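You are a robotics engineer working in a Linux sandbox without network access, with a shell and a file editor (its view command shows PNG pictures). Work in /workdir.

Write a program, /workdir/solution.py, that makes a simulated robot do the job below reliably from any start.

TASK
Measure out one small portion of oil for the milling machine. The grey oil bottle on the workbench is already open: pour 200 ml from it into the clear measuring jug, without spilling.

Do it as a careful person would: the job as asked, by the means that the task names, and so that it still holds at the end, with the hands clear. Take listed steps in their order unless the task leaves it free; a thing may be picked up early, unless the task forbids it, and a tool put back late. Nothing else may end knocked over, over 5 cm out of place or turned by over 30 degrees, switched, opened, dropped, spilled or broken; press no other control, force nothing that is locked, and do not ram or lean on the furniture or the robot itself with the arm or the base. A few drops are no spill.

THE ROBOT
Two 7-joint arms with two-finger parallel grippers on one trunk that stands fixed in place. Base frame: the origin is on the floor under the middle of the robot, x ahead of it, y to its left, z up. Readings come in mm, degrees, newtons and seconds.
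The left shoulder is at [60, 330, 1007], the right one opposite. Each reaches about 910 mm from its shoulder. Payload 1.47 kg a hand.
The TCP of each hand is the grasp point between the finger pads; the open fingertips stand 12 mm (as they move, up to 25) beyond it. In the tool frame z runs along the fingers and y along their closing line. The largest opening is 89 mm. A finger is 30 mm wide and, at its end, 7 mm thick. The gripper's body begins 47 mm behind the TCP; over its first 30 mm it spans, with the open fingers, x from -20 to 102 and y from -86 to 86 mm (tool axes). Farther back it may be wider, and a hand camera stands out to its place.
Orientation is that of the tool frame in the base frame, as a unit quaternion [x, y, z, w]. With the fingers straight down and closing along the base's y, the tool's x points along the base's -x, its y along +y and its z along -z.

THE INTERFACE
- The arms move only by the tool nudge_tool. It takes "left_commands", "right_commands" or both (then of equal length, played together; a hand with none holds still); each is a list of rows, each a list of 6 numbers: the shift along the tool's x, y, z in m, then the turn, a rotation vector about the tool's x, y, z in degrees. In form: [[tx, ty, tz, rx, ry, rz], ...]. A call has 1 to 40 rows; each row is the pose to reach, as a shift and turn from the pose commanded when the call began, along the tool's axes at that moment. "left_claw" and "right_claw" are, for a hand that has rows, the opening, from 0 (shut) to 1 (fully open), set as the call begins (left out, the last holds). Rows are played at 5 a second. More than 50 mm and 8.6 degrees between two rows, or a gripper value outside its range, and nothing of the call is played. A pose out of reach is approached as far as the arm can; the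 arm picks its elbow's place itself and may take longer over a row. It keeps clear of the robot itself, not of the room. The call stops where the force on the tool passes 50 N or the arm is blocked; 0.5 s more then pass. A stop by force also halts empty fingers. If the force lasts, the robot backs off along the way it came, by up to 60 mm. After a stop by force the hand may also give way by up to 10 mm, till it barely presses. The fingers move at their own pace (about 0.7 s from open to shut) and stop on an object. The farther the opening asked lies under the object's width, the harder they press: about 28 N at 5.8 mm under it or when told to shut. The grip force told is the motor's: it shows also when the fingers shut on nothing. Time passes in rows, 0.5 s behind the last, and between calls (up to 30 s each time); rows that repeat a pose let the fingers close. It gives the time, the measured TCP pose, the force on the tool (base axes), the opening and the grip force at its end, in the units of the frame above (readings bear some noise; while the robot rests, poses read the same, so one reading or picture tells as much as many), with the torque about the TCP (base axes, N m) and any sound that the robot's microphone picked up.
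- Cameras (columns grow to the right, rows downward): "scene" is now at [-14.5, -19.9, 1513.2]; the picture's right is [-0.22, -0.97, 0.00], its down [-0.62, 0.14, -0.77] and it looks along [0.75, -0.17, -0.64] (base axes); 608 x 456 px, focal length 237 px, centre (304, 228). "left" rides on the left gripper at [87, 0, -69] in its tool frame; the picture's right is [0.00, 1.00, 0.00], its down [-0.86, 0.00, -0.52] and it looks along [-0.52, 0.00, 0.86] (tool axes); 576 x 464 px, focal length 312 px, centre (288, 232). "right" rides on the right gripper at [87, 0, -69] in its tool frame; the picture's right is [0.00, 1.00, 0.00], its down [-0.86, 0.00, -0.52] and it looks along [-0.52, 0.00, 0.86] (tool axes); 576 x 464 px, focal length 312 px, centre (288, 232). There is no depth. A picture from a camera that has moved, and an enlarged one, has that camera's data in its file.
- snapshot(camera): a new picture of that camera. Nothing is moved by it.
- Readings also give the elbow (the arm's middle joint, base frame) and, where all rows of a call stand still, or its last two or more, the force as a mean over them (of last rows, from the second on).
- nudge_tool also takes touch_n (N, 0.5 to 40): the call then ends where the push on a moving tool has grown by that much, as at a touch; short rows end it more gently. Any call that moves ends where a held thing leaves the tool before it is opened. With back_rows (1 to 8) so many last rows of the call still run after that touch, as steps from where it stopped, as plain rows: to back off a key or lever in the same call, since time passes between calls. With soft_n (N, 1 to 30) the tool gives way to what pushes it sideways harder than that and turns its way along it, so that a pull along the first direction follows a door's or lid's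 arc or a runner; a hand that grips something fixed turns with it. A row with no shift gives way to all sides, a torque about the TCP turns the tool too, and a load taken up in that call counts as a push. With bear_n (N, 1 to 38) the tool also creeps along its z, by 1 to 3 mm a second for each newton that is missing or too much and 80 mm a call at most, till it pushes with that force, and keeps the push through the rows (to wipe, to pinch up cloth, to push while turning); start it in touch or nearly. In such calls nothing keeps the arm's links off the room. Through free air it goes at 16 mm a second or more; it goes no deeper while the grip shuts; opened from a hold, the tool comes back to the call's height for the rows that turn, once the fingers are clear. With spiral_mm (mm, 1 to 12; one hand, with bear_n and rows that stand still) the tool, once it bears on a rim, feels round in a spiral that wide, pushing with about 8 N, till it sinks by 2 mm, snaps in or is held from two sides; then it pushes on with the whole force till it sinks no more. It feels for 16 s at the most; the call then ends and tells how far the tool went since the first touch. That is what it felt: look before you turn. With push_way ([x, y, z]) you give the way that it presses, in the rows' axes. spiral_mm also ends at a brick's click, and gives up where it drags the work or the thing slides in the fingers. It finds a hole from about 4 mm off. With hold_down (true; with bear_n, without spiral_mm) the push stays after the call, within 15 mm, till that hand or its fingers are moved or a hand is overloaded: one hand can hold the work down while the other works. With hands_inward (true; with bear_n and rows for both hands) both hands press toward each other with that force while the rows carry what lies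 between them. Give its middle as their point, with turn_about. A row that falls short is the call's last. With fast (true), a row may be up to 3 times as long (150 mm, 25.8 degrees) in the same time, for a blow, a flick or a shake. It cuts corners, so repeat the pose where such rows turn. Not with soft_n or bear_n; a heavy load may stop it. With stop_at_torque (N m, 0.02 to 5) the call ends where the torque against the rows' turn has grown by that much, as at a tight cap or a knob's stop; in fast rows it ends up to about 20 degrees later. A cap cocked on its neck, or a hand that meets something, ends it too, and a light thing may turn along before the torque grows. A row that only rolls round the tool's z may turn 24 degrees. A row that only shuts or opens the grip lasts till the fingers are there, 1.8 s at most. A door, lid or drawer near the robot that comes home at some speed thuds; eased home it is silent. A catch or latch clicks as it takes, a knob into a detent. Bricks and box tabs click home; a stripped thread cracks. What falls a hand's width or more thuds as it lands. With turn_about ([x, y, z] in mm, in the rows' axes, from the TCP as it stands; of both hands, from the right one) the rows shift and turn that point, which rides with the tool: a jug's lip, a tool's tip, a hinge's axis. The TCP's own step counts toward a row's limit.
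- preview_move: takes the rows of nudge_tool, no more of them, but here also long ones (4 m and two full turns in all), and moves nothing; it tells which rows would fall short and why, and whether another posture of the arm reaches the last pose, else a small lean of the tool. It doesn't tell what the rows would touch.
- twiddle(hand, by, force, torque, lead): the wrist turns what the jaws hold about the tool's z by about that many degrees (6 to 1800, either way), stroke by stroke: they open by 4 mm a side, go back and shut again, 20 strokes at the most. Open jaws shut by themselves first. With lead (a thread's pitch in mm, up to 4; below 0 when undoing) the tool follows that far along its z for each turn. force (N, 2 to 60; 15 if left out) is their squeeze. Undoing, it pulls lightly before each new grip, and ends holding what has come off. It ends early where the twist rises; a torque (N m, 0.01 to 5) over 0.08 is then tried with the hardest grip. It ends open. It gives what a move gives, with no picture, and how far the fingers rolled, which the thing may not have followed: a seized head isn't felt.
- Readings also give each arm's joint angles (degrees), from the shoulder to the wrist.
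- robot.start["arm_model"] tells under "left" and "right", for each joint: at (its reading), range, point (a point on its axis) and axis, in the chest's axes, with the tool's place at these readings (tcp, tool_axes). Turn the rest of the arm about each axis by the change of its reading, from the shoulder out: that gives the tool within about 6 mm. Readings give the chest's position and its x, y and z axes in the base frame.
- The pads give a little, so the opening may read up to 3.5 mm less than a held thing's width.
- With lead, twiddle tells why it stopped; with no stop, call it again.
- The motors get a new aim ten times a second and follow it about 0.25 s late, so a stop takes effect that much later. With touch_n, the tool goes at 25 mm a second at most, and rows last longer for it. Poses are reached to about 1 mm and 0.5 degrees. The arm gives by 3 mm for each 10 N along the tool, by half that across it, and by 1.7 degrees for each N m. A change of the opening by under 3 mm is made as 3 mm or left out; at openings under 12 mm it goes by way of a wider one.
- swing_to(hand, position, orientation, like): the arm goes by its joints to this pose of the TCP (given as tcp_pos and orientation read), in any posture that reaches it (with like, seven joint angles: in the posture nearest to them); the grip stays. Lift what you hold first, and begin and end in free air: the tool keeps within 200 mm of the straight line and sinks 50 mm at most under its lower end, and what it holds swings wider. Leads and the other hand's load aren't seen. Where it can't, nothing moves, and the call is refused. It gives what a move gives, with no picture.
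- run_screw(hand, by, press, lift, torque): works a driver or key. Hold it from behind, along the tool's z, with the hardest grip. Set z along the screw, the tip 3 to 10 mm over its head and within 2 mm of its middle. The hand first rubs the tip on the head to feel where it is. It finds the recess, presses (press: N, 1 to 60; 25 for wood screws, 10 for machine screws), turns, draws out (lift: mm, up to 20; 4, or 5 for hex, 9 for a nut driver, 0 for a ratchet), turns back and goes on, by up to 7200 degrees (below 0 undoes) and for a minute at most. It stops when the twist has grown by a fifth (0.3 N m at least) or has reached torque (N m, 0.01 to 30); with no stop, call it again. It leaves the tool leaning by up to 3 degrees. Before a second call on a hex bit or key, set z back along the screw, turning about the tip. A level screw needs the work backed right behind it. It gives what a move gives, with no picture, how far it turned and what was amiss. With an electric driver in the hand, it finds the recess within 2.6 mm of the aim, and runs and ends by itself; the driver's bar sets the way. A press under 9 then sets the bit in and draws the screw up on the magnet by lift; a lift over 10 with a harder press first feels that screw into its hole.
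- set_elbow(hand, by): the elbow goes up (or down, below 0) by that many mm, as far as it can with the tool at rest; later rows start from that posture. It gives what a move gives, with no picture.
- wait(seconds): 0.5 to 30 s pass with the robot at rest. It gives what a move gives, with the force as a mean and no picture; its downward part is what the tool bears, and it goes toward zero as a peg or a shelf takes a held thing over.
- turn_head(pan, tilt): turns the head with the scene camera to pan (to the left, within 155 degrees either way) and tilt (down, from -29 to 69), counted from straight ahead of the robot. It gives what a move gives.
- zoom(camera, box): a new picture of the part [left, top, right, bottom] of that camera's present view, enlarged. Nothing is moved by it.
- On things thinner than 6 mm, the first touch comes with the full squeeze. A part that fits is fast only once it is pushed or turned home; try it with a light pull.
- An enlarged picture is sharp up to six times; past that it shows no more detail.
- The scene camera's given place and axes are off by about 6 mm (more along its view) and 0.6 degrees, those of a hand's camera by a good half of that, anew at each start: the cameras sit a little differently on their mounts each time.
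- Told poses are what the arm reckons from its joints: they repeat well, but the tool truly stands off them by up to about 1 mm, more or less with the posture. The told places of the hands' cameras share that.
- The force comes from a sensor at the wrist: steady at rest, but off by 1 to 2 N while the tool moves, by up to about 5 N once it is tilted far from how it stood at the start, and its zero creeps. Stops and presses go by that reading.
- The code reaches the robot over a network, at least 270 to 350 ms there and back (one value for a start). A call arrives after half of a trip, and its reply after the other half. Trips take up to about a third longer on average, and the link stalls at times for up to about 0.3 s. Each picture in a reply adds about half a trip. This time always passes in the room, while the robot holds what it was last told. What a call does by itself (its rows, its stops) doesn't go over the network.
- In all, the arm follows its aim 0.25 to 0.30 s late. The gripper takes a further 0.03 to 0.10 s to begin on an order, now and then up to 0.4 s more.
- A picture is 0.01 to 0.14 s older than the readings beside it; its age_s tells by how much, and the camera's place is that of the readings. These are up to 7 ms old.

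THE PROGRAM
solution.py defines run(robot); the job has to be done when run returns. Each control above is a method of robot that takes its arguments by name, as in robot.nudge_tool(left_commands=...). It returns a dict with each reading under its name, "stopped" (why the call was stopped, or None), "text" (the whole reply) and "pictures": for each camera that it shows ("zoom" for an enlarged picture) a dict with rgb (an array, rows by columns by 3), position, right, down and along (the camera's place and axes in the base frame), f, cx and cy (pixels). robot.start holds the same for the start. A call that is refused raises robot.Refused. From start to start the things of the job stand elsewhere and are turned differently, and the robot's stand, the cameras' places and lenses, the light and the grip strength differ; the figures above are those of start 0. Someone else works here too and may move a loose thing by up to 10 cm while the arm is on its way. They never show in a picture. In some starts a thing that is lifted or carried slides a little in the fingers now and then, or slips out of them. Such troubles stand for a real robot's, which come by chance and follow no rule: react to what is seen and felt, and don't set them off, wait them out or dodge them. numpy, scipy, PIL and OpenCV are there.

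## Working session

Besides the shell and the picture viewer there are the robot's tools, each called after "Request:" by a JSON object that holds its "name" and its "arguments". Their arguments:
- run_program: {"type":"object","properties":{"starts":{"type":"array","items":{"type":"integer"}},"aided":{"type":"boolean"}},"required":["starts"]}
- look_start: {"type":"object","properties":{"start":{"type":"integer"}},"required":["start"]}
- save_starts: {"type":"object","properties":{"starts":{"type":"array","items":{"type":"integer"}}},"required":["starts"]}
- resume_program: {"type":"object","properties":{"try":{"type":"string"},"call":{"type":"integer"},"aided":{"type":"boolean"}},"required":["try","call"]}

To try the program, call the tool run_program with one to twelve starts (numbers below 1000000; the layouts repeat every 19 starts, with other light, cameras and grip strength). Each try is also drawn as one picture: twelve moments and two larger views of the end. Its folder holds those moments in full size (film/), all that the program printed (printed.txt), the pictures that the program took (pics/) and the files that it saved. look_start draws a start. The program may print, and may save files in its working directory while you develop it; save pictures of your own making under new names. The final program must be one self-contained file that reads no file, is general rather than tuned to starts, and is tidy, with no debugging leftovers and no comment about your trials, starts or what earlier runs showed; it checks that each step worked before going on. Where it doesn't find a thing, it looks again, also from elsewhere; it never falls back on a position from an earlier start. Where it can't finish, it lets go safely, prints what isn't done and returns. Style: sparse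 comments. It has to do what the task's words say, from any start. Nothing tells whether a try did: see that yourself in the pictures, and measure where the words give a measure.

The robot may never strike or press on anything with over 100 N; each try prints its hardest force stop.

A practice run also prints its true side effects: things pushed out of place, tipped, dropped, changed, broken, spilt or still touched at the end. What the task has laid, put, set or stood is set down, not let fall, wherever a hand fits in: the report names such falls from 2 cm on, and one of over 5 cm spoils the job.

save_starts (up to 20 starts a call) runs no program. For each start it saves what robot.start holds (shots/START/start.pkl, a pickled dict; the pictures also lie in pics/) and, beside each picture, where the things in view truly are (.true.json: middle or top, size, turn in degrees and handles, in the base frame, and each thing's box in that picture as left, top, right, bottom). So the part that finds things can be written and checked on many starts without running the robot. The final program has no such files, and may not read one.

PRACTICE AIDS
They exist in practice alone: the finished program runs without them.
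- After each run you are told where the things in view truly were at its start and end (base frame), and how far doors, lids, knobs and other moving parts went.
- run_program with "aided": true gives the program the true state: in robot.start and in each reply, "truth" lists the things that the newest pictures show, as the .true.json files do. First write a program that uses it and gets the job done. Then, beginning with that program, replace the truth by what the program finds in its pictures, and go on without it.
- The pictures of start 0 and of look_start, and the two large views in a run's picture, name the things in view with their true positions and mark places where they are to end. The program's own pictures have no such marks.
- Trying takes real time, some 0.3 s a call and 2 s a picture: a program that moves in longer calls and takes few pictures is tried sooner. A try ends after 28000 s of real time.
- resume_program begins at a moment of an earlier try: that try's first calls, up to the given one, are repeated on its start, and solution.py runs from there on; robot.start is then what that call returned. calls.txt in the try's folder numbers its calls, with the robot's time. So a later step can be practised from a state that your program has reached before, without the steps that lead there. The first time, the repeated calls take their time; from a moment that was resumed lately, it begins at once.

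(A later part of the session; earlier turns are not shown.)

```bash
cd /workdir/dev; cat p1_base.py p2_vis.py
```

```text
"""Pours 200 ml of oil from the grey bottle into the measuring jug."""
from functools import cached_property

import cv2
import numpy as np
from scipy import ndimage
from scipy.optimize import least_squares
from scipy.spatial.transform import Rotation as Rot

TARGET_ML = 200.0
UP = np.array([0.0, 0.0, 1.0])


class Setback(Exception):
    """A step that didn't work."""


# ---------------------------------------------------------------- geometry (mm and degrees)

def unit(v):
    return np.asarray(v, float) / np.linalg.norm(v, axis=-1, keepdims=True)


def rot(axis, deg):
    return Rot.from_rotvec(np.multiply.outer(np.radians(deg), axis)).as_matrix()


def flat(deg):
    a = np.radians(deg)
    return np.stack([np.cos(a), np.sin(a), 0 * a], axis=-1)


def wrap(deg, period=360):
    return (deg + period / 2) % period - period / 2


def pose(R, p):
    p = np.asarray(p, float)
    T = np.zeros(np.broadcast_shapes(R.shape[:-2], p.shape[:-1]) + (4, 4))
    T[..., :3, :3], T[..., :3, 3], T[..., 3, 3] = R, p, 1
    return T


def twist(six):
    return pose(Rot.from_rotvec(np.radians(six[3:])).as_matrix(), six[:3])


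def shifted(T, by):
    return pose(T[..., :3, :3], T[..., :3, 3] + by)


def placed(T, points):
    return points @ np.swapaxes(T[..., :3, :3], -1, -2) + T[..., None, :3, 3]


def standing(p, yaw):
    return pose(rot(UP, yaw), p)


def yaw_of(T):
    return np.degrees(np.arctan2(T[..., 1, 0], T[..., 0, 0]))


def aim(heading, pitch):
    """Tool axes with the fingers along the heading, pitched down, and the camera on top."""
    z = flat(heading) * np.cos(np.radians(pitch)) - UP * np.sin(np.radians(pitch))
    y = flat(heading - 90)
    return np.c_[np.cross(y, z), y, z]


def gap(A, B):
    turn = Rot.from_matrix(A[:3, :3].T @ B[:3, :3]).magnitude()
    return np.linalg.norm(A[:3, 3] - B[:3, 3]), np.degrees(turn)


def grid(xs, ys, z):
    gx, gy = np.meshgrid(xs, ys, indexing="ij")
    return np.dstack([gx, gy, np.full(gx.shape, z)]).astype(float)


def peak(three):
    a, b, c = three
    return float(np.clip(0.5 * (a - c) / min(a - 2 * b + c, -1e-9), -1, 1))


def summits(score, count, apart):
    """Indices of the highest local maxima."""
    at = np.argwhere(score == ndimage.maximum_filter(score, 2 * apart + 1))
    return [tuple(i) for i in at[np.argsort(-score[tuple(at.T)])[:count]]]


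# ---------------------------------------------------------------- pictures

FINGER_OUTLINE = np.array([[.37, .15], [.52, .15], [.72, .48], [.95, .66], [.95, .8], [0, .8], [0, .65],
                           [.48, .65], [.31, .36]])
GREY_AGAINST_WOOD = np.array([-0.35, -0.10])


def blur(image, sigma):
    return cv2.GaussianBlur(image, (0, 0), sigma)


def pick(image, uv):
    """Image values at the pixels uv, of any shape."""
    spots = np.clip(uv.reshape(-1, 2), -9, 9999).astype(np.float32)
    table = np.pad(spots, ((0, -len(spots) % 1024), (0, 0))).reshape(-1, 1024, 2)
    values = cv2.remap(image, table, None, cv2.INTER_LINEAR)
    return values.reshape((-1,) + image.shape[2:])[:len(spots)].reshape(uv.shape[:-1] + image.shape[2:])


class View:
    """A picture with its camera, corrected for how the camera sits on its mount."""

    def __init__(self, pic, camera, mount=(0,) * 6, wood=None):
        self.rgb, self.camera, self.wood = np.asarray(pic["rgb"]), camera, wood
        self.f, self.centre = pic["f"], np.array([pic["cx"], pic["cy"]], float)
        axes = Rot.from_matrix(np.c_[pic["right"], pic["down"], pic["along"]]).as_matrix()
        self.told = pose(axes, pic["position"])
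        self.seat(mount)
        self.free = np.full(self.rgb.shape[:2], 255, np.uint8)
        self.free[[0, 1, -2, -1]] = self.free[:, [0, 1, -2, -1]] = 0
        if camera != "scene":
            for side in (-1, 1):
                cv2.fillPoly(self.free, [(FINGER_OUTLINE * [side, 1] * self.f + self.centre).astype(np.int32)], 0)

    def seat(self, mount):
        T = self.told @ twist(mount)
        self.axes, self.eye = T[:3, :3], T[:3, 3]

    def pixel(self, P):
        d = (P - self.eye) @ self.axes
        return self.centre - 0.5 + self.f * d[..., :2] / np.maximum(d[..., 2:], 1e-3)

    def on_plane(self, uv, z):
        d = np.c_[(uv + 0.5 - self.centre) / self.f, np.ones(len(uv))] @ self.axes.T
        return self.eye + d * ((z - self.eye[2]) / d[:, 2:])

    def scale(self, P):
        """Pixels to the mm at P."""
        return self.f / max((P - self.eye) @ self.axes[:, 2], 30)

    def sample(self, image, P):
        return pick(image, self.pixel(P))

    def sees(self, P):
        return self.sample(self.free, P) > 250

    def hide(self, centres, radii):
        for c, r in zip(centres, radii):
            if (c - self.eye) @ self.axes[:, 2] > 1.5 * r:
                u, v = self.pixel(c)
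                cv2.circle(self.free, (int(u), int(v)), int(1.2 * r * self.scale(c)), 0, -1)

    @cached_property
    def log(self):
        return np.log(blur(self.rgb.astype(np.float32), 0.6) + 8)

    @cached_property
    def tint(self):
        r, g, b = np.moveaxis(blur(self.log, 0.5), 2, 0)
        return np.dstack([r - b, 2 * g - r - b])

    @cached_property
    def greyness(self):
        off, light = self.tint - self.wood, self.log.mean(axis=2)
        grey = 1.1 - np.linalg.norm(off - GREY_AGAINST_WOOD, axis=2) / 0.33
        wooden = np.linalg.norm(off, axis=2) < 0.06
        if self.camera != "scene" and wooden.any():
            # Seen at a slant, the bottle's walls are dark and mirror the wood.
            dark = (np.percentile(light[wooden], 60) - 0.2 - light) / 0.3
            sheen = 3 - np.linalg.norm((off + [0.17, 0.05]) / [0.09, 0.06], axis=2)
            grey = np.maximum(grey, np.minimum(dark, sheen))
        return np.clip(grey, 0, 1).astype(np.float32)

    @cached_property
    def ink(self):
        """Thin red marks."""
        red = np.clip(128 + 150 * (self.log[..., 0] - self.log[..., 1]), 0, 255)
        return (red - cv2.medianBlur(red.astype(np.uint8), 21 if self.f > 1000 else 11)) / 150


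def calibrate(views, level):
    """Bench height and camera mounts, from the bench's grain as seen in all the views."""
    step, half, reach = 1.5, 16, 22
    plane = grid(np.arange(350, 1150, step), np.arange(-750, 750, step), level)
    tops = [v.sample(v.log.mean(axis=2), plane) for v in views]
    tops = [np.clip(blur(top, 0.9) - blur(top, 5), -0.12, 0.12) for top in tops]
    seen = [ndimage.minimum_filter(v.sees(plane), 2 * half + 1) for v in views]
    matches, m = [], half + reach
    for i, j in zip(*np.triu_indices(len(views), 1)):
        found = []
        for r in range(m, plane.shape[0] - m, 30):
            for c in range(m, plane.shape[1] - m, 30):
                if not (seen[i][r, c] and seen[j][r, c]):
                    continue
                fit = cv2.matchTemplate(tops[j][r - m:r + m + 1, c - m:c + m + 1],
                                        tops[i][r - half:r + half + 1, c - half:c + half + 1], cv2.TM_CCOEFF_NORMED)
                _, best, _, (x, y) = cv2.minMaxLoc(fit)
                if best < 0.55 or not (0 < x < 2 * reach and 0 < y < 2 * reach):
                    continue
                off = [y + peak(fit[y - 1:y + 2, x]) - reach, x + peak(fit[y, x - 1:x + 2]) - reach, 0]
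                fit[max(y - 3, 0):y + 4, max(x - 3, 0):x + 4] = 0
                if fit.max() < best - 0.1:
                    found.append([plane[r, c], plane[r, c] + step * np.array(off)])
        if len(found) > 5:
            found = np.array(found)
            matches.append((views[i], views[i].pixel(found[:, 0]), views[j], views[j].pixel(found[:, 1])))
    if not matches:
        raise Setback("the bench isn't seen")
    cameras = ("scene", "left", "right")
    spread = np.array([[5, 5, 8, .5, .5, .5], [2.5] * 3 + [.3] * 3, [2.5] * 3 + [.3] * 3]).ravel()

    def misfit(x, softness):
        for v in views:
            v.seat(x[1:].reshape(3, 6)[cameras.index(v.camera)])
        e = np.concatenate([(a.on_plane(ua, x[0]) - b.on_plane(ub, x[0]))[:, :2] for a, ua, b, ub in matches])
        e = e / np.sqrt(1 + (e ** 2).sum(axis=1, keepdims=True) / softness ** 2)
        off = x[0] - level
        return np.r_[e.ravel() / 6, x[1:] / spread, off / np.sqrt(1 + (off / 8) ** 2)]

    x = np.r_[level, np.zeros(18)]
    for softness in (12, 3):
        x = least_squares(misfit, x, args=(softness,), x_scale=np.r_[3, spread], max_nfev=25).x
    return x[0], dict(zip(cameras, x[1:].reshape(3, 6)))


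def wood_tint(view, level):
    plane = grid(np.arange(600, 1000, 10), np.arange(-500, 150, 10), level)
    return np.median(view.sample(view.tint, plane)[view.sees(plane)], axis=0)


def stereo(a, b, level):
    """Points seen from two places a short level step apart."""
    step, base = 1.6, np.linalg.norm(b.eye - a.eye)
    ex = unit(b.eye - a.eye)
    ey = unit(np.cross(-UP, ex))
    gx, gy = np.meshgrid(np.arange(-400, 1100, step), np.arange(-760, 760, step))
    rays = gx[..., None] * ex + gy[..., None] * ey + (a.eye[2] - level) * np.cross(ex, ey)
    (A, in_a), (B, in_b) = [(v.sample(v.rgb, a.eye + rays), v.sees(a.eye + rays)) for v in (a, b)]
    B = np.clip(B * (A[in_a & in_b].mean() / B[in_a & in_b].mean()), 0, 255).astype(np.uint8)
    matcher = cv2.StereoSGBM_create(-24, 112, 5, P1=400, P2=3200, disp12MaxDiff=1, preFilterCap=31,
                                    uniquenessRatio=8, speckleWindowSize=150, speckleRange=1,
                                    mode=cv2.STEREO_SGBM_MODE_SGBM_3WAY)
    shift = matcher.compute(A, B) / 16.0
    rows, cols = np.indices(shift.shape)
    ok = (shift > -23) & in_a & in_b[rows, np.clip(np.round(cols - shift).astype(int), 0, shift.shape[1] - 1)]
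    shift = shift[ok] - np.median(shift[ok & (np.abs(shift) < 3)])
    return a.eye + rays[ok] * (base / (base + shift * step))[:, None]
```

```bash
cd /workdir/dev; cat p3_things.py p4_room.py
```

```text
# ---------------------------------------------------------------- the bottle: x along its width, z up from its foot

def loft(rings):
    t = np.linspace(0, 2 * np.pi, 48, endpoint=False)
    c, s = np.cos(t), np.sin(t)
    return np.concatenate([np.c_[a * np.sign(c) * np.abs(c) ** (2 / e), b * np.sign(s) * np.abs(s) ** (2 / e), z + 0 * t]
                           for z, a, b, e in rings])


# Height, half width, half thickness and squareness.
BOTTLE_RINGS = np.array([[0, 54, 25, 4.3], [6, 57.5, 27.5, 4.3], [148, 58, 28, 4.3], [160, 52, 26, 3.5],
                         [170, 41, 24.5, 2.6], [180, 31, 22.5, 2.5], [190, 18.5, 19, 2], [195, 16.5, 16.5, 2],
                         [210, 16, 16, 2]])
BOTTLE_PARTS = loft(BOTTLE_RINGS[:7]), loft(BOTTLE_RINGS[6:])
BOTTLE_CORE = np.array([[x, 0, z] for x in (-38, 0, 38) for z in range(20, 150, 25)] + [[0, 0, 165], [0, 0, 185]], float)
LIP = np.array([0.0, -16, 210])


def outline(view, T, step):
    """Points of the bottle on its silhouette, and the outward normals in the picture."""
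    hulls, points, normals = [], [], []
    for part in BOTTLE_PARTS:
        uv = view.pixel(placed(T, part))
        i = cv2.convexHull(uv.astype(np.float32), returnPoints=False)[:, 0]
        side = np.roll(uv[i], -1, axis=0) - uv[i]
        hulls.append((part[i], uv[i], unit(np.c_[side[:, 1], -side[:, 0]] + 1e-9)))
    for (X, _, normal), (_, corners, outward) in zip(hulls, hulls[::-1]):
        X = np.r_[X, X[:1]]
        along = np.r_[0, np.cumsum(np.linalg.norm(np.diff(X, axis=0), axis=1))]
        s = np.arange(0, along[-1], step)
        P = np.stack([np.interp(s, along, X[:, k]) for k in range(3)], axis=1)
        open_air = ((view.pixel(placed(T, P))[:, None] - corners) * outward).sum(axis=2).max(axis=1) > 0.5
        points.append(P[open_air])
        normals.append(normal[np.searchsorted(along, s, "right") - 1][open_air])
    return np.concatenate(points), np.concatenate(normals)


def fit_bottle(views, T, spread, reaches=(9, 5, 3)):
    """Moves the bottle's pose onto its edges; gives it with the share of the outline that was found."""
    x, free = np.zeros(6), np.flatnonzero(spread)
    for reach in reaches:
        found, looked = [], 0
        for v in views:
            now = T @ twist(x)
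            X, n = outline(v, now, 5)
            scale = v.scale(now[:3, 3] + 110 * now[:3, 2])
            t = np.arange(-reach * scale - 3.5, reach * scale + 3.6, 0.25)
            line = v.pixel(placed(now, X))[:, None] + t[:, None] * n[:, None]
            total = np.cumsum(pick(v.greyness, line), axis=1)
            drop = (2 * total[:, 14:-14] - total[:, :-28] - total[:, 28:]) / 14
            seen = pick(v.free, line).min(axis=1) > 250
            ok = seen & (drop.max(axis=1) > 0.3)
            found.append((v, X[ok], n[ok], line[np.arange(len(X)), drop.argmax(axis=1) + 14][ok], scale))
            looked += seen.sum()

        def misses(y):
            x[free] = y
            return np.concatenate([((edge - v.pixel(placed(T @ twist(x), X))) * n).sum(axis=1) / scale
                                   for v, X, n, edge, scale in found])

        def misfit(y):
            e = misses(y)
            return np.r_[e / np.sqrt(1 + (3 * e / reach) ** 2) / 3, y / np.array(spread)[free]]

        hits = np.abs(misses(least_squares(misfit, x[free], max_nfev=12).x)) < 2.5
    return T @ twist(x), hits.sum() / max(looked, 60)


def bottle_score(views, T, shifts, band):
    """How well the outline parts grey from not grey, for each shift of the pose."""
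    total, count = 0, 0
    for v in views:
        X, n = outline(v, T, 12)
        uv = v.pixel(placed(T, X) + shifts[:, None])
        across = band * v.scale(T[:3, 3] + 110 * T[:3, 2]) * n
        seen = (pick(v.free, uv - across) > 250) & (pick(v.free, uv + across) > 250)
        total = total + ((pick(v.greyness, uv - across) - pick(v.greyness, uv + across)) * seen).sum(axis=1)
        count = count + seen.sum(axis=1)
    return total / (count + 20)


def find_bottle(views, level, near=None):
    """The pose of the bottle standing on the bench, or None."""
    if near is None:
        feet = grid(np.arange(400, 1050, 8), np.arange(-650, 650, 8), level)
    else:
        feet = grid(np.arange(-140, 141, 8), np.arange(-140, 141, 8), 0) + [near[0, 3], near[1, 3], level]
    probes = [(s, z, 0.6, 1) for s in (-18, 18) for z in range(15, 170, 30)] + [(0, 185, 0.6, 1), (0, 203, 0.6, 1)]
    probes += [(s, z, 0.4, -0.6) for s in (-75, 75) for z in range(15, 220, 40)]
    score = 0
    for v in views:
        side = unit(np.cross(feet - v.eye, UP))
        for s, z, middle, weight in probes:
            P = feet + s * side + z * UP
            score = score + weight * (v.sample(v.greyness, P) - middle) * v.sees(P)
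    shifts = grid(np.arange(-36, 37, 6), np.arange(-36, 37, 6), 0).reshape(-1, 3)
    guesses = []
    for i in summits(score, 3, 5):
        for yaw in range(0, 180, 12):
            scores = bottle_score(views, standing(feet[i], yaw), shifts, 5)
            guesses.append((scores.max(), standing(feet[i] + shifts[scores.argmax()], yaw)))
    guesses.sort(key=lambda g: -g[0])
    T, share = max((fit_bottle(views, T, (30, 30, 0, 0, 0, 30)) for _, T in guesses[:3]), key=lambda f: f[1])
    return T if share > 0.4 and filled_with_grey(views, T) else None


def filled_with_grey(views, T):
    core = placed(T, BOTTLE_CORE)
    values = np.concatenate([v.sample(v.greyness, core)[v.sees(core)] for v in views])
    return len(values) > 5 and values.mean() > 0.55


def edge_strength(view, bottles):
    """How much of the outline and the mouth's rim lies on edges in the picture, for each pose."""
    T = bottles[len(bottles) // 2]
    X, n = outline(view, T, 6)
    rim = 15.5 * flat(np.arange(0, 360, 10)) + LIP[2] * UP
    around = view.pixel(placed(T, np.roll(rim, 1, axis=0))) - view.pixel(placed(T, np.roll(rim, -1, axis=0)))
    X, n = np.r_[X[X[:, 2] < 208], rim], np.r_[n[X[:, 2] < 208], unit(around[:, ::-1] * [1, -1])]
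    uv, across = view.pixel(placed(bottles, X)), 1.3 * view.scale(T[:3, 3]) * n
    step = np.abs(pick(view.log, uv + across) - pick(view.log, uv - across)).max(axis=2)
    seen = pick(view.free, uv) > 250
    return (np.minimum(step / 0.2, 1) * seen).sum(axis=1) / (seen.sum(axis=1) + 15)


# ---------------------------------------------------------------- the jug: its scale faces -x, its spout +y

JUG_HEIGHT = 143.0
MARK_HEIGHTS = np.array([3.3, 19.6, 35.3, 50.5, 65.2, 79.4, 93.1, 106.3, 119.1])
MARK_ML = 125.0 * np.arange(9)


def jug_wall(angle, z, inset=0.0):
    angle, z = np.broadcast_arrays(angle, z)
    return (51 + 0.056 * z - inset)[..., None] * flat(angle) + z[..., None] * UP


def printed_scale(step):
    """Points on the jug's wall around its scale, and how much ink each has."""
    angle, z = np.meshgrid(np.arange(150, 208, step), np.arange(10, 130, step))
    ink = np.zeros(z.shape, np.float32)

    def stroke(first, last, height, thick):
        return (np.clip((np.minimum(angle - first, last - angle)) / step + 0.5, 0, 1)
                * np.clip((thick / 2 - np.abs(z - height)) / step + 0.5, 0, 1))

    for k, height in enumerate(MARK_HEIGHTS[1:]):
        ink += stroke(157.6, 175.4 if k % 2 else 167.7, height, 1.1)
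        if k % 2:
            ink += 0.55 * (stroke(177.8, 201, height, 4.8) if k == 7 else stroke(177.8, 191, height, 6))
    return jug_wall(angle, z), ink


def scale_score(view, jugs):
    """How much redder the marks are than the wall between them, for many poses of the jug."""
    heights = MARK_HEIGHTS[1:]
    angle = np.r_[[163] * 8, [171] * 4, [181] * 4, [188] * 4]
    z = np.r_[heights, np.tile(heights[1::2], 3)]
    ink = np.clip(blur(view.ink, 1.0 * view.scale(jugs[len(jugs) // 2, :3, 3])), 0, 0.08)
    on, below, above = [view.sample(ink, placed(jugs, jug_wall(angle, z + dz))) for dz in (0, -7, 7)]
    return (on - np.maximum(below, above)).mean(axis=1)


def jugs_around(spots, yaw):
    """Poses of jugs whose numbers stand over these spots."""
    return standing(spots.reshape(-1, 3) + 54 * flat(yaw), yaw)


def jug_guesses(view, level, count):
    spots = grid(np.arange(400, 1000, 3), np.arange(-600, 600, 4), level + 3)
    score = np.max([scale_score(view, jugs_around(spots, yaw)) for yaw in (-30, 0, 30)], axis=0)
    return [standing(spots[i] + [54, 0, 0], 0) for i in summits(score.reshape(spots.shape[:2]), count, 25)]


def fit_jug(view, T, level):
    """Moves the jug's pose onto its printed scale; gives it with how well they agree."""
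    def lean(x):
        return shifted(T @ twist(np.r_[0, 0, 0, x[3:]]), x[:3])

    def agreement(x, sigma):
        seen = view.sample(view.ink, placed(lean(x), wall))
        seen = blur(np.clip(seen, -0.1, 0.5).astype(np.float32), sigma)
        drawn = blur(ink, np.hypot(sigma, 1))
        return [unit((a - blur(a, 8)).ravel() + 1e-9) for a in (seen, drawn)]

    def misfit(x, sigma):
        seen, drawn = agreement(x, sigma)
        J = lean(x)
        return np.r_[40 * (seen - drawn), (J[2, 3] - level - 3) / 1.5, J[:2, 2] / 0.03]

    wall, ink = printed_scale(0.7)
    x = np.zeros(6)
    for sigma in (3, 1):
        x = least_squares(misfit, x, args=(sigma,), max_nfev=10,
                          jac=lambda x, s: np.transpose([(misfit(x + e, s) - misfit(x - e, s)) / 0.4
                                                         for e in 0.2 * np.eye(6)])).x
    return lean(x), float(np.dot(*agreement(x, 1)))


def find_jug(view, level, near):
    """The pose of the jug from an enlarged picture, or None."""
    spots = grid(np.arange(-150, 151, 2.5), np.arange(-150, 151, 3), 0) + [near[0, 3] - 54, near[1, 3], level + 3]
    jugs = np.concatenate([jugs_around(spots, yaw) for yaw in range(-60, 61, 15)])
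    T, match = fit_jug(view, jugs[scale_score(view, jugs).argmax()], level)
    return T if match > 0.5 else None


# ---------------------------------------------------------------- the room

def local(T, P):
    return (P - T[:3, 3]) @ T[:3, :3]


def outside(*excess):
    """Distance from a shape, given how far a point lies beyond it along its axes."""
    excess = np.array(excess)
    return np.linalg.norm(np.maximum(excess, 0), axis=0) + np.minimum(excess.max(axis=0), 0)


def off_jug(T, P):
    x, y, z = np.moveaxis(local(T, P), -1, 0)
    above = z - JUG_HEIGHT - 2
    return np.min([outside(np.hypot(x, y) - 52 - 0.056 * np.clip(z, 0, JUG_HEIGHT), above),
                   outside(np.hypot(x, y - 50) - 20, above),
                   outside(np.abs(x) - 9, np.abs(y + 78) - 27, z - 135)], axis=0)


def off_bottle(T, P):
    x, y, z = np.moveaxis(local(T, P), -1, 0)
    body = outside(np.abs(x) - 46, np.abs(y) - 17, z - 178) - 12
    return np.minimum(np.maximum(body, (np.abs(x) + z - 213) * 0.707), outside(np.hypot(x, y) - 17, z - LIP[2] - 10))


class Room:
    """The bench and what stands on it, apart from the bottle and the jug."""
    CELL, CORNER, SHAPE = 10.0, np.array([250.0, -850.0]), (100, 165)

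    def __init__(self, clouds, views, level, bottle, jug):
        self.level, self.jug = level, jug
        cells = grid(*[self.CORNER[k] + self.CELL * np.arange(self.SHAPE[k]) for k in (0, 1)], level)
        wooden = np.any([v.sees(cells) & (np.linalg.norm(v.sample(v.tint, cells) - v.wood, axis=2) < 0.12)
                         for v in views], axis=0)
        top = ndimage.binary_opening(self.tally(np.concatenate(clouds))[..., 0] > 10, np.ones((3, 3)))
        if (top & wooden).sum() < 1500:
            raise Setback("too little of the bench is seen")
        self.front = cells[np.argmax(top.sum(axis=1) > 25), 0, 0]
        bench = cells[..., 0] >= self.front
        spread = ndimage.binary_opening(wooden & bench, np.ones((3, 3))).sum(axis=0)
        self.left = cells[0, np.flatnonzero(spread > 8)[-1], 1]
        bench &= cells[..., 1] <= self.left

        heights = []
        for P in clouds:
            count = self.tally(P[(off_bottle(bottle, P) > 28) & (off_jug(jug, P) > 22)])
            heights.append(((count >= 5) * np.arange(count.shape[2])).max(axis=2))
        seconded = np.sort([ndimage.maximum_filter(h, 3) for h in heights], axis=0)[-2]
        self.height = np.minimum(np.max(heights, axis=0), seconded + 3) * bench
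        self.height[self.height < np.where(wooden, 4, 2)] = 0
        air = (np.arange(50) > self.height[..., None]) | (self.height[..., None] == 0)
        self.field = ndimage.distance_transform_edt(air) * self.CELL - 6
        bare = (wooden | (off_bottle(bottle, cells + 20 * UP) < 20)) & bench & (self.height == 0)
        self.bare = ndimage.distance_transform_edt(bare) * self.CELL - 5

    def tally(self, P):
        i, size = np.round(self.index(P)).astype(int), np.r_[self.SHAPE, 32]
        count = np.zeros(size)
        np.add.at(count, tuple(i[:, np.all((i.T >= 0) & (i.T < size), axis=1)]), 1)
        return count

    def index(self, P):
        return np.moveaxis(P - np.r_[self.CORNER, self.level], -1, 0) / self.CELL

    def off_things(self, P):
        clutter = ndimage.map_coordinates(self.field, self.index(P), order=1, mode="nearest")
        return np.minimum(clutter, off_jug(self.jug, P))

    def off_furniture(self, P):
        """From the bench, a wall that may stand beyond its left end, and the robot's trunk."""
        x, y, z = np.moveaxis(P, -1, 0)
        return np.minimum(outside(self.front - 10 - x, z - self.level), self.left + 85 - y)

    def off_edge(self, P):
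        """How far the bare bench reaches around P."""
        return ndimage.map_coordinates(self.bare, self.index(P)[:2], order=1, mode="nearest")
```

```bash
cd /workdir/dev; cat p5_arm.py p6_plan.py; cat hooks.py res.py dry.py
```

```text
# ---------------------------------------------------------------- the arms

# Spheres (x, y, z, radius) around the hand in its tool frame, and around the bottle.
HAND_BALLS = np.array([[0, 0, -250, 48], [0, 0, -200, 44], [0, 0, -150, 50], [0, 20, -100, 42], [0, -20, -100, 42],
                       [45, 0, -100, 22], [87, 0, -69, 25], [0, 62, -55, 26], [0, -62, -55, 26],
                       [0, 52, -22, 18], [0, -52, -22, 18], [0, 44, 2, 15], [0, -44, 2, 15]], float)
BOTTLE_BALLS = np.array([[x, 0, z, 31] for x in (-30, 0, 30) for z in (27, 65, 100, 135)]
                        + [[0, 0, 170, 28], [0, 0, 205, 18]], float)


class Chain:
    """Kinematics of one arm, for many postures at once."""

    def __init__(self, start, hand):
        model = start["arm_model"][hand]
        chest = pose(np.array(start["chest axes"], float).T, start["chest position"])
        self.at = np.array(model["at"], float)
        self.low, self.high = np.array(model["range"], float).T
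        self.point = placed(chest, np.array(model["point"], float))
        self.axis = unit(np.array(model["axis"], float) @ chest[:3, :3].T)
        self.tool = chest @ pose(Rot.from_matrix(np.array(model["tool_axes"], float).T).as_matrix(), model["tcp"])
        self.cross = np.array([np.cross(np.eye(3), a) for a in self.axis])

    def forward(self, q):
        """Tool poses, and a point and the axis of each joint."""
        turn = np.radians(q - self.at)[..., None, None]
        steps = np.eye(3) + np.sin(turn) * self.cross + (1 - np.cos(turn)) * (self.cross @ self.cross)
        R, t = np.tile(np.eye(3), (len(q), 1, 1)), np.zeros((len(q), 3))
        P, A = np.zeros((2, len(q), 7, 3))
        for i in range(7):
            P[:, i], A[:, i] = R @ self.point[i] + t, R @ self.axis[i]
            R = R @ steps[:, i]
            t = P[:, i] - R @ self.point[i]
        return pose(R, t) @ self.tool, P, A

    def solve(self, goal, q, steps, moving=np.ones(7)):
        """Damped inverse kinematics from the postures q; gives postures and their misses in mm."""
        for left in range(steps, -1, -1):
            T, P, A = self.forward(q)
            turn = Rot.from_matrix(goal[..., :3, :3] @ T[:, :3, :3].swapaxes(1, 2)).as_rotvec()
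            e = np.c_[goal[..., :3, 3] - T[:, :3, 3], 200 * turn]
            if not left:
                return q, np.linalg.norm(e, axis=1)
            J = np.concatenate([np.cross(A, T[:, None, :3, 3] - P), 200 * A], axis=2) * moving[:, None]
            dq = np.degrees(J @ np.linalg.solve(J.swapaxes(1, 2) @ J + 150 * np.eye(6), e[..., None]))[..., 0]
            dq /= np.maximum(1, np.abs(dq).max(axis=1, keepdims=True) / 15)
            q = np.clip(q + dq, self.low + 4, self.high - 4)

    def elbow_up(self, goals, seeds):
        """A posture for each goal from each seed, with the third joint held."""
        wrist = goals[:, :3, 3] - 250 * goals[:, :3, 2] - self.point[1]
        q = seeds + np.degrees(np.arctan2(wrist[:, 1], wrist[:, 0]))[:, None] * np.eye(7)[0]
        return self.solve(goals, q, 16, 1 - np.eye(7)[2])[0]

    def follow(self, paths, q):
        """The postures in which the arm tracks each path, and by how much it misses the poses."""
        track = [(np.broadcast_to(q, (len(paths), 7)), None)]
        for goal in paths.swapaxes(0, 1):
            track.append(self.solve(goal, track[-1][0], 3))
        return [np.stack(part, axis=1) for part in zip(*track[1:])]

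    def balls(self, q, holding=False):
        """Centres and radii of spheres that cover the arm and hand."""
        T, P, A = self.forward(q.reshape(-1, 7))
        elbow, wrist, hinge, knuckle = P[:, 3], P[:, 5], A[:, 3], A[:, 5]
        fore = A[:, 4] * np.sign(np.sum(A[:, 4] * (wrist - elbow), axis=1))[:, None]
        arm = [(0.6 * P[:, 2] + 0.4 * P[:, 1] + 30 * A[:, 1], 70), (elbow - 10 * hinge, 55), (elbow + 68 * hinge, 55),
               (wrist - 260 * fore + 45 * hinge, 58), (wrist - 180 * fore, 50),
               (wrist - 95 * fore + 35 * knuckle, 50), (wrist + 55 * knuckle, 48), (wrist, 48)]
        hand = HAND_BALLS[:, :3] * [1, 0.8 if holding else 1, 1]
        centres = np.concatenate([np.stack([c for c, _ in arm], axis=1), placed(T, hand)], axis=1)
        return centres.reshape(q.shape[:-1] + (-1, 3)), np.r_[[r for _, r in arm], HAND_BALLS[:, 3]]


def blend(A, B, s):
    """Poses at the shares s of the straight way from A to B; A and B may be stacks."""
    A, B = np.broadcast_arrays(A[..., None, :, :], B[..., None, :, :])
    turn = Rot.from_matrix((A[..., :3, :3].swapaxes(-1, -2) @ B[..., :3, :3]).reshape(-1, 3, 3)).as_rotvec()
    turn = turn.reshape(A.shape[:-2] + (3,)) * s[:, None]
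    R = Rot.from_rotvec(turn.reshape(-1, 3)).as_matrix().reshape(turn.shape + (3,))
    return pose(A[..., :3, :3] @ R, A[..., :3, 3] + (B - A)[..., :3, 3] * s[:, None])


def shares(count):
    return np.arange(1, count + 1) / count


def eased(count):
    s = shares(count)
    return s - 0.8 * np.sin(2 * np.pi * s) / (2 * np.pi)


def line(A, B, mm, deg=6.0):
    far, turn = gap(A, B)
    return blend(A, B, shares(max(1, int(np.ceil(max(far / mm, turn / deg))))))


def curves(A, B, bends, s):
    """Ways from A to B, bent by offsets (x, y, z, heading) of two control points."""
    off = np.c_[3 * s * (1 - s) ** 2, 3 * s ** 2 * (1 - s)] @ bends
    straight = blend(A, B, s)
    turn = rot(UP, off[..., 3].ravel()).reshape(off.shape[:-1] + (3, 3))
    return pose(turn @ straight[:, :3, :3], straight[:, :3, 3] + off[..., :3])


class Arm:
    def __init__(self, robot, name):
        self.robot, self.name = robot, name
        self.chain = Chain(robot.start, name)
        self.note(robot.start)
        self.T = self.at

    def note(self, reply):
        def told(key):
            return reply[f"{self.name}_{key}"]

        self.at = pose(Rot.from_quat(told("orientation")).as_matrix(), told("tcp_pos"))
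        self.q, self.width = np.array(told("joint angles"), float), told("grip_width")
        self.force = np.array(reply.get(f"{self.name}_mean force") or told("wrist_force"), float)
        self.time, self.stopped = reply["time"], reply.get("stopped")

    def rows(self, path):
        steps = np.linalg.inv(self.T) @ path
        return np.c_[steps[:, :3, 3] / 1000, np.degrees(Rot.from_matrix(steps[:, :3, :3]).as_rotvec())].tolist()

    def play(self, path, claw=None, **options):
        """Goes through the poses; False where it was stopped or fell short."""
        if claw is not None:
            options[f"{self.name}_claw"] = claw
        for first in range(0, len(path), 40):
            part = np.asarray(path[first:first + 40])
            self.note(self.robot.nudge_tool(**{f"{self.name}_commands": self.rows(part)}, **options))
            far, turn = gap(part[-1], self.at)
            if self.stopped or far > 8 or turn > 3:
                self.T = self.at
                return False
            self.T = part[-1]
        return True

    def go(self, path, **options):
        if not self.play(path, **options):
            raise Setback(f"the {self.name} arm was held up ({self.stopped or 'out of reach'})")

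    def swing(self, T, like):
        self.note(self.robot.swing_to(hand=self.name, position=T[:3, 3].tolist(), like=list(map(float, like)),
                                      orientation=Rot.from_matrix(T[:3, :3]).as_quat().tolist()))
        self.T = T if gap(T, self.at)[0] < 5 else self.at
        if self.stopped:
            raise Setback(f"the {self.name} arm was held up ({self.stopped})")

    def grip(self, claw):
        self.play([self.T] * 5, claw=claw)

    def rest(self, seconds):
        self.note(self.robot.wait(seconds=seconds))


# ---------------------------------------------------------------- planning

LIFT = 22.0
SEEDS = np.array([[-swivel, 15, swivel, 110, *wrist] for swivel in (0, -35, 35)
                  for wrist in ((0, 10, 0), (80, 60, -80), (-80, 60, 80), (80, -50, -80), (-80, -50, 80))], float)


class Grasp:
    """A way to hold the bottle: tool poses in the bottle's frame."""

    def __init__(self, heading, pitch, by_neck=False):
        R, p = aim(heading, pitch), np.radians(pitch)
        if by_neck:
            tcp = (198 + 15 * np.cos(p) + 23 * np.sin(p)) * UP - 10 * np.cos(p) * flat(heading)
        else:
            tcp = 90 * UP - (24 + 0.6 * max(pitch - 15, 0)) * flat(heading)
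        self.tool, self.heading, self.by_neck = pose(R, tcp), heading, by_neck
        self.before = shifted(self.tool, -(80 if by_neck else 110) * R[:, 2])
        self.above = shifted(self.before, (40 if by_neck else 130) * UP)
        self.way_in = np.r_[[self.above], blend(self.above, self.before, shares(3)), blend(self.before, self.tool, shares(4))]
        self.width = 35 if by_neck else 57
        self.facing = standing(np.zeros(3), heading)
        self.cost = 250 if by_neck else 2 * abs(pitch - 15)


SIDE_GRASPS = [Grasp(heading, pitch) for heading in (0, 180) for pitch in (15, 5, 25)]
NECK_GRASPS = [Grasp(heading, pitch, True) for heading in range(0, 360, 30) for pitch in (30, 50)]


def pouring(jug, heading, tilt):
    """The bottle's pose at a tilt: from upright on the jug's left to its lip over the jug's middle."""
    way, rim = flat(heading - 90), jug[:3, 3] + JUG_HEIGHT * jug[:3, 2]
    R = rot(UP, heading) @ rot([1, 0, 0], tilt)
    if tilt >= 45:
        lip = rim - 12 * way + np.interp(tilt, [45, 55, 65, 75, 88], [157, 128, 96, 66, 38]) * UP
        return pose(R, lip - R @ LIP)
    over, s = pouring(jug, heading, 45) @ [0, 0, 110, 1], tilt / 45
    beside = rim - 160 * way + 22 * UP
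    return pose(R, beside + (over[:3] - beside) * [s ** 1.7, s ** 1.7, s ** 0.8] - 110 * R[:, 2])


class Planner:
    def __init__(self, arms, room, eye):
        self.arms, self.room, self.eye = arms, room, eye
        self.random = np.random.default_rng(0)

    def clearance(self, arm, q, bottle=None, holding=False):
        """The least gap between the arm and anything else."""
        P, radii = arm.chain.balls(q, holding)
        other = self.arms["left" if arm.name == "right" else "right"]
        gaps = [self.room.off_things(P), self.room.off_furniture(P)]
        gaps += [np.linalg.norm(P - c, axis=-1) - r - 15 for c, r in list(zip(*other.chain.balls(other.q)))[4::2]]
        if bottle is not None:
            gaps.append(off_bottle(bottle, P))
        gaps = np.min(gaps, axis=0) - radii
        trunk = np.hypot(P[..., 0], np.maximum(np.abs(P[..., 1]) - 330, 0)) - 130 - radii
        return np.minimum(gaps.min(axis=-1), trunk[..., 6:].min(axis=-1))

    def room_for(self, bottles):
        return (self.room.off_things(placed(bottles, BOTTLE_BALLS[:, :3])) - BOTTLE_BALLS[:, 3]).min(axis=-1)

    def gaps(self, arm, paths, postures, held):
        gaps = self.clearance(arm, postures, holding=held is not None)
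        return gaps if held is None else np.minimum(gaps, self.room_for(paths @ held))

    def rate(self, arm, paths, q, held=None, least=8.0):
        """A cost for each path (infinite where it can't be taken) and the postures along it."""
        postures, miss = arm.chain.follow(paths, q)
        gaps = self.gaps(arm, paths, postures, held)
        slack = np.minimum(postures - arm.chain.low, arm.chain.high - postures).min(axis=(1, 2))
        tight = np.maximum(45 - gaps, 0) ** 2
        cost = 0.3 * (tight.mean(axis=1) + tight.max(axis=1)) + np.maximum(25 - slack, 0) ** 2 + 60 * miss.max(axis=1)
        cost += 0.15 * np.abs(np.diff(postures, axis=1)).sum(axis=(1, 2))
        return np.where((gaps.min(axis=1) < least) | (miss.max(axis=1) > 4), np.inf, cost), postures

    def carried_to(self, arm, start, goals, q):
        return arm.chain.follow(blend(start, goals, shares(14)), q)[0][:, -1]

    def swing_way(self, arm, like, bottle):
        """Postures to swing through, the last being like; the first is left out where the way is free."""
        via = (arm.q + like) / 2 + self.random.normal(0, 22, (150, 7)) * (np.arange(150) > 0)[:, None]
        s = shares(12)[:, None]
        ways = np.concatenate([arm.q + s * (via - arm.q)[:, None], via[:, None] + s * (like - via)[:, None]], axis=1)
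        gaps = self.clearance(arm, ways, bottle)
        enough = min(40, self.clearance(arm, np.array([arm.q, like]), bottle).min() - 8)
        cost = 10 * np.maximum(enough - gaps.min(axis=1), 0) + 0.3 * np.abs(via - via[0]).sum(axis=1)
        cost[np.any((via < arm.chain.low + 5) | (via > arm.chain.high - 5), axis=1) & (np.arange(150) > 0)] = np.inf
        k = cost.argmin()
        if gaps[k].min() < min(enough, 15):
            raise Setback(f"the {arm.name} arm finds no free way")
        return [via[k], like] if k else [like]

    def route(self, arm, goal, held):
        """Legs of poses that take the bottle to the tool's goal, low and over bare bench."""
        ends = np.array([arm.T, goal])
        least = min(0, self.gaps(arm, ends, np.r_[[arm.q], self.carried_to(arm, arm.T, ends[1:], arm.q)], held).min() - 3)
        best, cost = np.zeros((2, 4)), np.inf
        for size in (1, 1, 0.5, 0.25):
            bends = best + self.random.normal(0, [130, 130, 70, 30], (130, 2, 4)) * (size if cost < np.inf else 1.3)
            bends[:3] = best, np.zeros((2, 4)), [[0, 0, 300, 0]] * 2
            bends[..., 2] = np.maximum(bends[..., 2], 0)
            paths = curves(arm.T, goal, bends, eased(22))
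            foot = (paths @ held)[..., :3, 3]
            costs = self.rate(arm, paths, arm.q, held, least)[0] + 2.5 * foot[..., 2].max(axis=1)
            costs += 6 * np.maximum(self.room.front + 35 - foot[..., 0], 0).max(axis=1)
            costs += 4 * np.maximum(45 - self.room.off_edge(foot), 0).mean(axis=1)
            costs += 0.3 * np.linalg.norm(np.diff(foot, axis=1), axis=2).sum(axis=1)
            best, cost = bends[costs.argmin()], costs.min()
        if cost == np.inf:
            raise Setback("there is no free way for the bottle")
        s = np.linspace(0, 1, 61)
        fine = curves(arm.T, goal, best[None], s)[0]
        rows = np.r_[0, np.cumsum([np.max(np.divide(gap(a, b), (18, 3.5))) + 1e-6 for a, b in zip(fine, fine[1:])])]
        count = int(rows[-1] / 11) + 1
        leg = eased(int(rows[-1] / count) + 2)
        return [curves(arm.T, goal, best[None], np.interp((k + leg) * rows[-1] / count, rows, s))[0] @ held
                for k in range(count)]

    def rate_grasps(self, arm, bottles, grasps, seeds):
        """Costs for taking hold of standing bottles, and the postures on the way in."""
        paths = bottles[..., None, :, :] @ np.array([g.way_in for g in grasps])
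        cost, postures = self.rate(arm, paths, arm.chain.elbow_up(paths[:, 0], seeds))
        return cost + [g.cost for g in grasps] + 0.15 * np.abs(postures[:, 0] - arm.q).sum(axis=1), postures

    def holds(self, arm, bottle, grasps, count):
        """The best ways to take the bottle, as cost, grasp and postures."""
        grasps = [g for g in grasps for _ in SEEDS]
        cost, postures = self.rate_grasps(arm, bottle, grasps, np.resize(SEEDS, (len(grasps), 7)))
        chosen = []
        for k in np.argsort(cost)[:np.isfinite(cost).sum()]:
            if len(chosen) < count and all(np.abs(postures[k, 0] - p[0]).max() > 12 for _, _, p in chosen):
                chosen.append((cost[k], grasps[k], postures[k]))
        return chosen

    def rate_pours(self, arm, tool, held, q):
        """The cost and heading of the best pour for a bottle that is held like this."""
        headings = np.arange(-60, 11, 10)
        jug = self.room.jug
        paths = np.array([[pouring(jug, h, tilt) for tilt in range(0, 106, 7)] for h in headings]) @ np.linalg.inv(held)
        cost, postures = self.rate(arm, paths, self.carried_to(arm, tool, paths[:, 0], q), held, least=0)
        P, radii = arm.chain.balls(postures[:, 8:])
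        sight = unit(jug[:3, 3] + 30 * UP - self.eye)
        beside = (np.linalg.norm(np.cross(P - self.eye, sight), axis=-1) - radii).min(axis=(1, 2))
        cost += np.maximum(60 - beside, 0) ** 2 + 2 * np.abs(headings + 25)
        return cost.min(), headings[cost.argmin()]

    def pouring_hold(self, bottle):
        """The side grasp and posture with which the left hand can take the bottle and pour, or None."""
        arm, options = self.arms["left"], [(np.inf,)]
        for cost, grasp, postures in self.holds(arm, bottle, SIDE_GRASPS, 8):
            if cost < 600:
                held = np.linalg.inv(grasp.tool) @ grasp.facing
                cost += self.rate_pours(arm, bottle @ grasp.tool, held, postures[-1])[0]
                options += [(cost, grasp, postures[0])] * int(cost < 1500)
        return min(options, key=lambda option: option[0])[1:] or None

    def free_spots(self, near):
        """Poses on the bare bench where the left hand can take the bottle, with their costs."""
        room = self.room
        feet = grid(np.arange(room.front + 75, room.front + 330, 30), np.arange(-400, 450, 30), room.level).reshape(-1, 3)
        spots = np.concatenate([standing(feet, yaw) for yaw in (-55, -35, -15, 5)])
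        bare = room.off_edge(placed(spots, BOTTLE_BALLS[:9:4, :3])).min(axis=1)
        apart = self.room_for(spots)
        keep = (bare > 42) & (apart > 25)
        if not keep.any():
            raise Setback("there is no free spot on the bench")
        spots = spots[keep]
        cost = self.rate_grasps(self.arms["left"], spots, SIDE_GRASPS[:1] * len(spots), SEEDS[0])[0]
        cost += 0.4 * np.linalg.norm(spots[:, :3, 3] - near[:3, 3], axis=1) + 4 * np.maximum(70 - apart[keep], 0)
        order = np.argsort(cost)[:40]
        return spots[order], cost[order]

    def transfer(self, bottle, spots, costs):
        """The arm, grasp, posture and spot for standing the bottle elsewhere."""
        spots = np.concatenate([spots, spots @ standing(np.zeros(3), 180)])
        costs = np.tile(costs, 2) + np.abs(wrap(yaw_of(spots) - yaw_of(bottle)))
        options = [(np.inf,)]
        for arm in self.arms.values():
            for cost, grasp, postures in self.holds(arm, bottle, SIDE_GRASPS, 4) + self.holds(arm, bottle, NECK_GRASPS, 8):
                q = self.carried_to(arm, bottle @ grasp.tool, spots @ grasp.tool, postures[-1])
                total = cost + costs + self.rate(arm, spots[:, None] @ grasp.way_in[::-1], q)[0]
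                options.append((total.min(), arm, grasp, postures[0], spots[total.argmin()]))
        best = min(options, key=lambda option: option[0])
        if best[0] == np.inf:
            raise Setback("neither hand can move the bottle")
        return best[1:]


# ---- development hooks
import pickle as _pk, time as _tm
_F = open("log.txt", "w")
np.set_printoptions(precision=1, suppress=True, linewidth=200)
def _log(*a):
    print(*[round(float(x), 2) if isinstance(x, (float, np.floating)) else x for x in a], file=_F, flush=True)
Job.log = staticmethod(_log)
_TRUTH = {}
_VIEWS = []
_NOW = {}
def _ps(T):
    return "None" if T is None else "[%.1f %.1f %.1f y%.1f t%.1f]" % (*T[:3, 3], yaw_of(T), np.degrees(np.arccos(min(T[2, 2], 1))))
class _Spy:
    def __init__(s, r): s.r = r; s.start = r.start; s.Refused = r.Refused; s.n = 0
    def __getattr__(s, name):
        def f(**k):
            s.n += 1
            r = getattr(s.r, name)(**k)
            for t in r.get("truth") or []:
                key = (t["centre"], t.get("yaw"), t.get("tilt"))
                old = _TRUTH.get(t["name"]); _NOW[t["name"]] = key
                if t["name"] == "way oil bottle" and _JOB[0] and _JOB[0].hold: continue
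                if old is None and ("bottle" in t["name"] or "jug" in t["name"]) or old is not None and (np.abs(np.array(old[0]) - key[0]).max() > 1.5 or abs((old[1] or 0) - (key[1] or 0)) > 1.5):
                    _log("   TRUTH", t["name"], key)
                _TRUTH[t["name"]] = key if old is None or np.abs(np.array(old[0]) - key[0]).max() > 1.5 or abs((old[1] or 0) - (key[1] or 0)) > 1.5 else old
            if name in ("nudge_tool", "swing_to", "wait"):
                for h in ("left", "right"):
                    if h + "_commands" in k and len(k) < 4 and not ("left_commands" in k and "right_commands" in k) or k.get("hand") == h:
                        _log("  #%d" % s.n, name, h, len(k.get(h + "_commands", [])), r["time"], np.array(r[h + "_tcp_pos"]), np.array(r[h + "_joint angles"]).round().astype(int), "F", np.array(r[h + "_wrist_force"]), "M", r[h + "_moment"], r[h + "_grip_width"], r["stopped"] or "", [l for l in r["text"].split("\n") if "sound" in l or "heard" in l] or "")
            _SPY[0] = s.n
            return r
        return f
_SPY = [0]
def _wrap(cls, name, after):
    old = getattr(cls, name) if cls else globals()[name]
    def f(*a, **k):
        t = _tm.process_time(); r = old(*a, **k); after(r, a, _tm.process_time() - t); return r
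    setattr(cls, name, f) if cls else globals().__setitem__(name, f)
def _keep(v, a, t):
    v.n = _SPY[0]
    _VIEWS.append(dict(n=v.n, camera=v.camera, mount=a[0].mounts.get(v.camera), wood=v.wood, q={k: (x.q, x.width, x.at) for k, x in a[0].arms.items()}, f=v.f, centre=v.centre,
                       jug=_JOB[0].room.jug if _JOB[0].room else None, bottle=_JOB[0].bottle, held=_JOB[0].hold and _JOB[0].hold.held, grasp=_JOB[0].hold and _JOB[0].hold.grasp.tool, tilt=_JOB[0].tilt, time=max(x.time for x in a[0].arms.values()), level=_JOB[0].room.level if _JOB[0].room else None))
    _pk.dump(_VIEWS, open("views.pkl", "wb"))
_JOB = [None]
_wrap(Job, "__init__", lambda r, a, t: _JOB.__setitem__(0, a[0]))
_wrap(Eyes, "view", _keep)
_wrap(Job, "survey", lambda r, a, t: (_log("survey", t, a[0].room.level, a[0].room.front, a[0].room.left, _ps(a[0].bottle), _ps(a[0].room.jug)), _pk.dump((a[0].room.__dict__, a[0].bottle), open("room%d.pkl" % a[1], "wb"))))
_wrap(None, "fit_bottle", lambda r, a, t: len(a[0]) < 3 and _log(" fit_bottle", a[0][0].n, _ps(a[1]), "->", _ps(r[0]), r[1]))
_wrap(None, "fit_jug", lambda r, a, t: _log(" fit_jug", a[0].n, _ps(r[0]), r[1]))
_wrap(Job, "take", lambda r, a, t: _log("taken", a[1].name, "neck" if a[2].by_neck else "side", a[2].heading, "weight", a[0].hold.weight))
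_wrap(Planner, "pouring_hold", lambda r, a, t: _log("pouring_hold", r is not None, t))
_wrap(Planner, "transfer", lambda r, a, t: _log("transfer", r[0].name, r[1].by_neck, _ps(r[3]), t))
_wrap(Hold, "track", lambda r, a, t: _log(" track", a[1].n, a[0].slip, *r, (a[0].arm.at @ a[0].held @ [0, 0, 111.5, 1])[:3], _NOW.get("way oil bottle")))
_run = run
def run(robot):
    _run(_Spy(robot))


# ---- resume helper (development)
import pickle as _pk2
def resumed(robot, folder, n, holding=None):
    """A Job as it stood at picture number n of an earlier try."""
    d = "/workdir/runs/" + folder
    start = dict(_pk2.load(open("/workdir/shots/0/start.pkl", "rb")))
    start.update({k: v for k, v in robot.start.items()})
    class R:
        def __getattr__(s, k): return getattr(robot, k)
    r = R(); r.start = start
    job = Job(r)
    M = _pk2.load(open(d + "/views.pkl", "rb"))
    m = [x for x in M if x["n"] <= n][-1]
    for x in M:
        if x["mount"] is not None: job.eyes.mounts[x["camera"]], job.eyes.wood[x["camera"]] = x["mount"], x["wood"]
    job.eyes.mounts.setdefault("right", np.zeros(6))
    room, bottle = _pk2.load(open(d + "/room0.pkl", "rb"))
    job.room = Room.__new__(Room); job.room.__dict__.update(room)
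    if m["jug"] is not None: job.room.jug = m["jug"]
    job.bottle = job.origin = bottle if m["bottle"] is None else m["bottle"]
    job.eyes.head = job.eyes.snap("scene")
    job.plan = Planner(job.arms, job.room, job.eyes.head.eye)
    if holding:
        g = [g for g in SIDE_GRASPS + NECK_GRASPS if np.allclose(g.tool, m["grasp"])][0]
        job.hold = Hold(job.arms[holding], g); job.hold.held = m["held"]
        B = job.arms[holding].at @ m["held"] @ np.linalg.inv(g.facing)
        job.tilt = np.degrees(np.arccos(B[2, 2])); job.heading = round(yaw_of(B) / 10) * 10
    return job
Job.dose = lambda self, content: None
```

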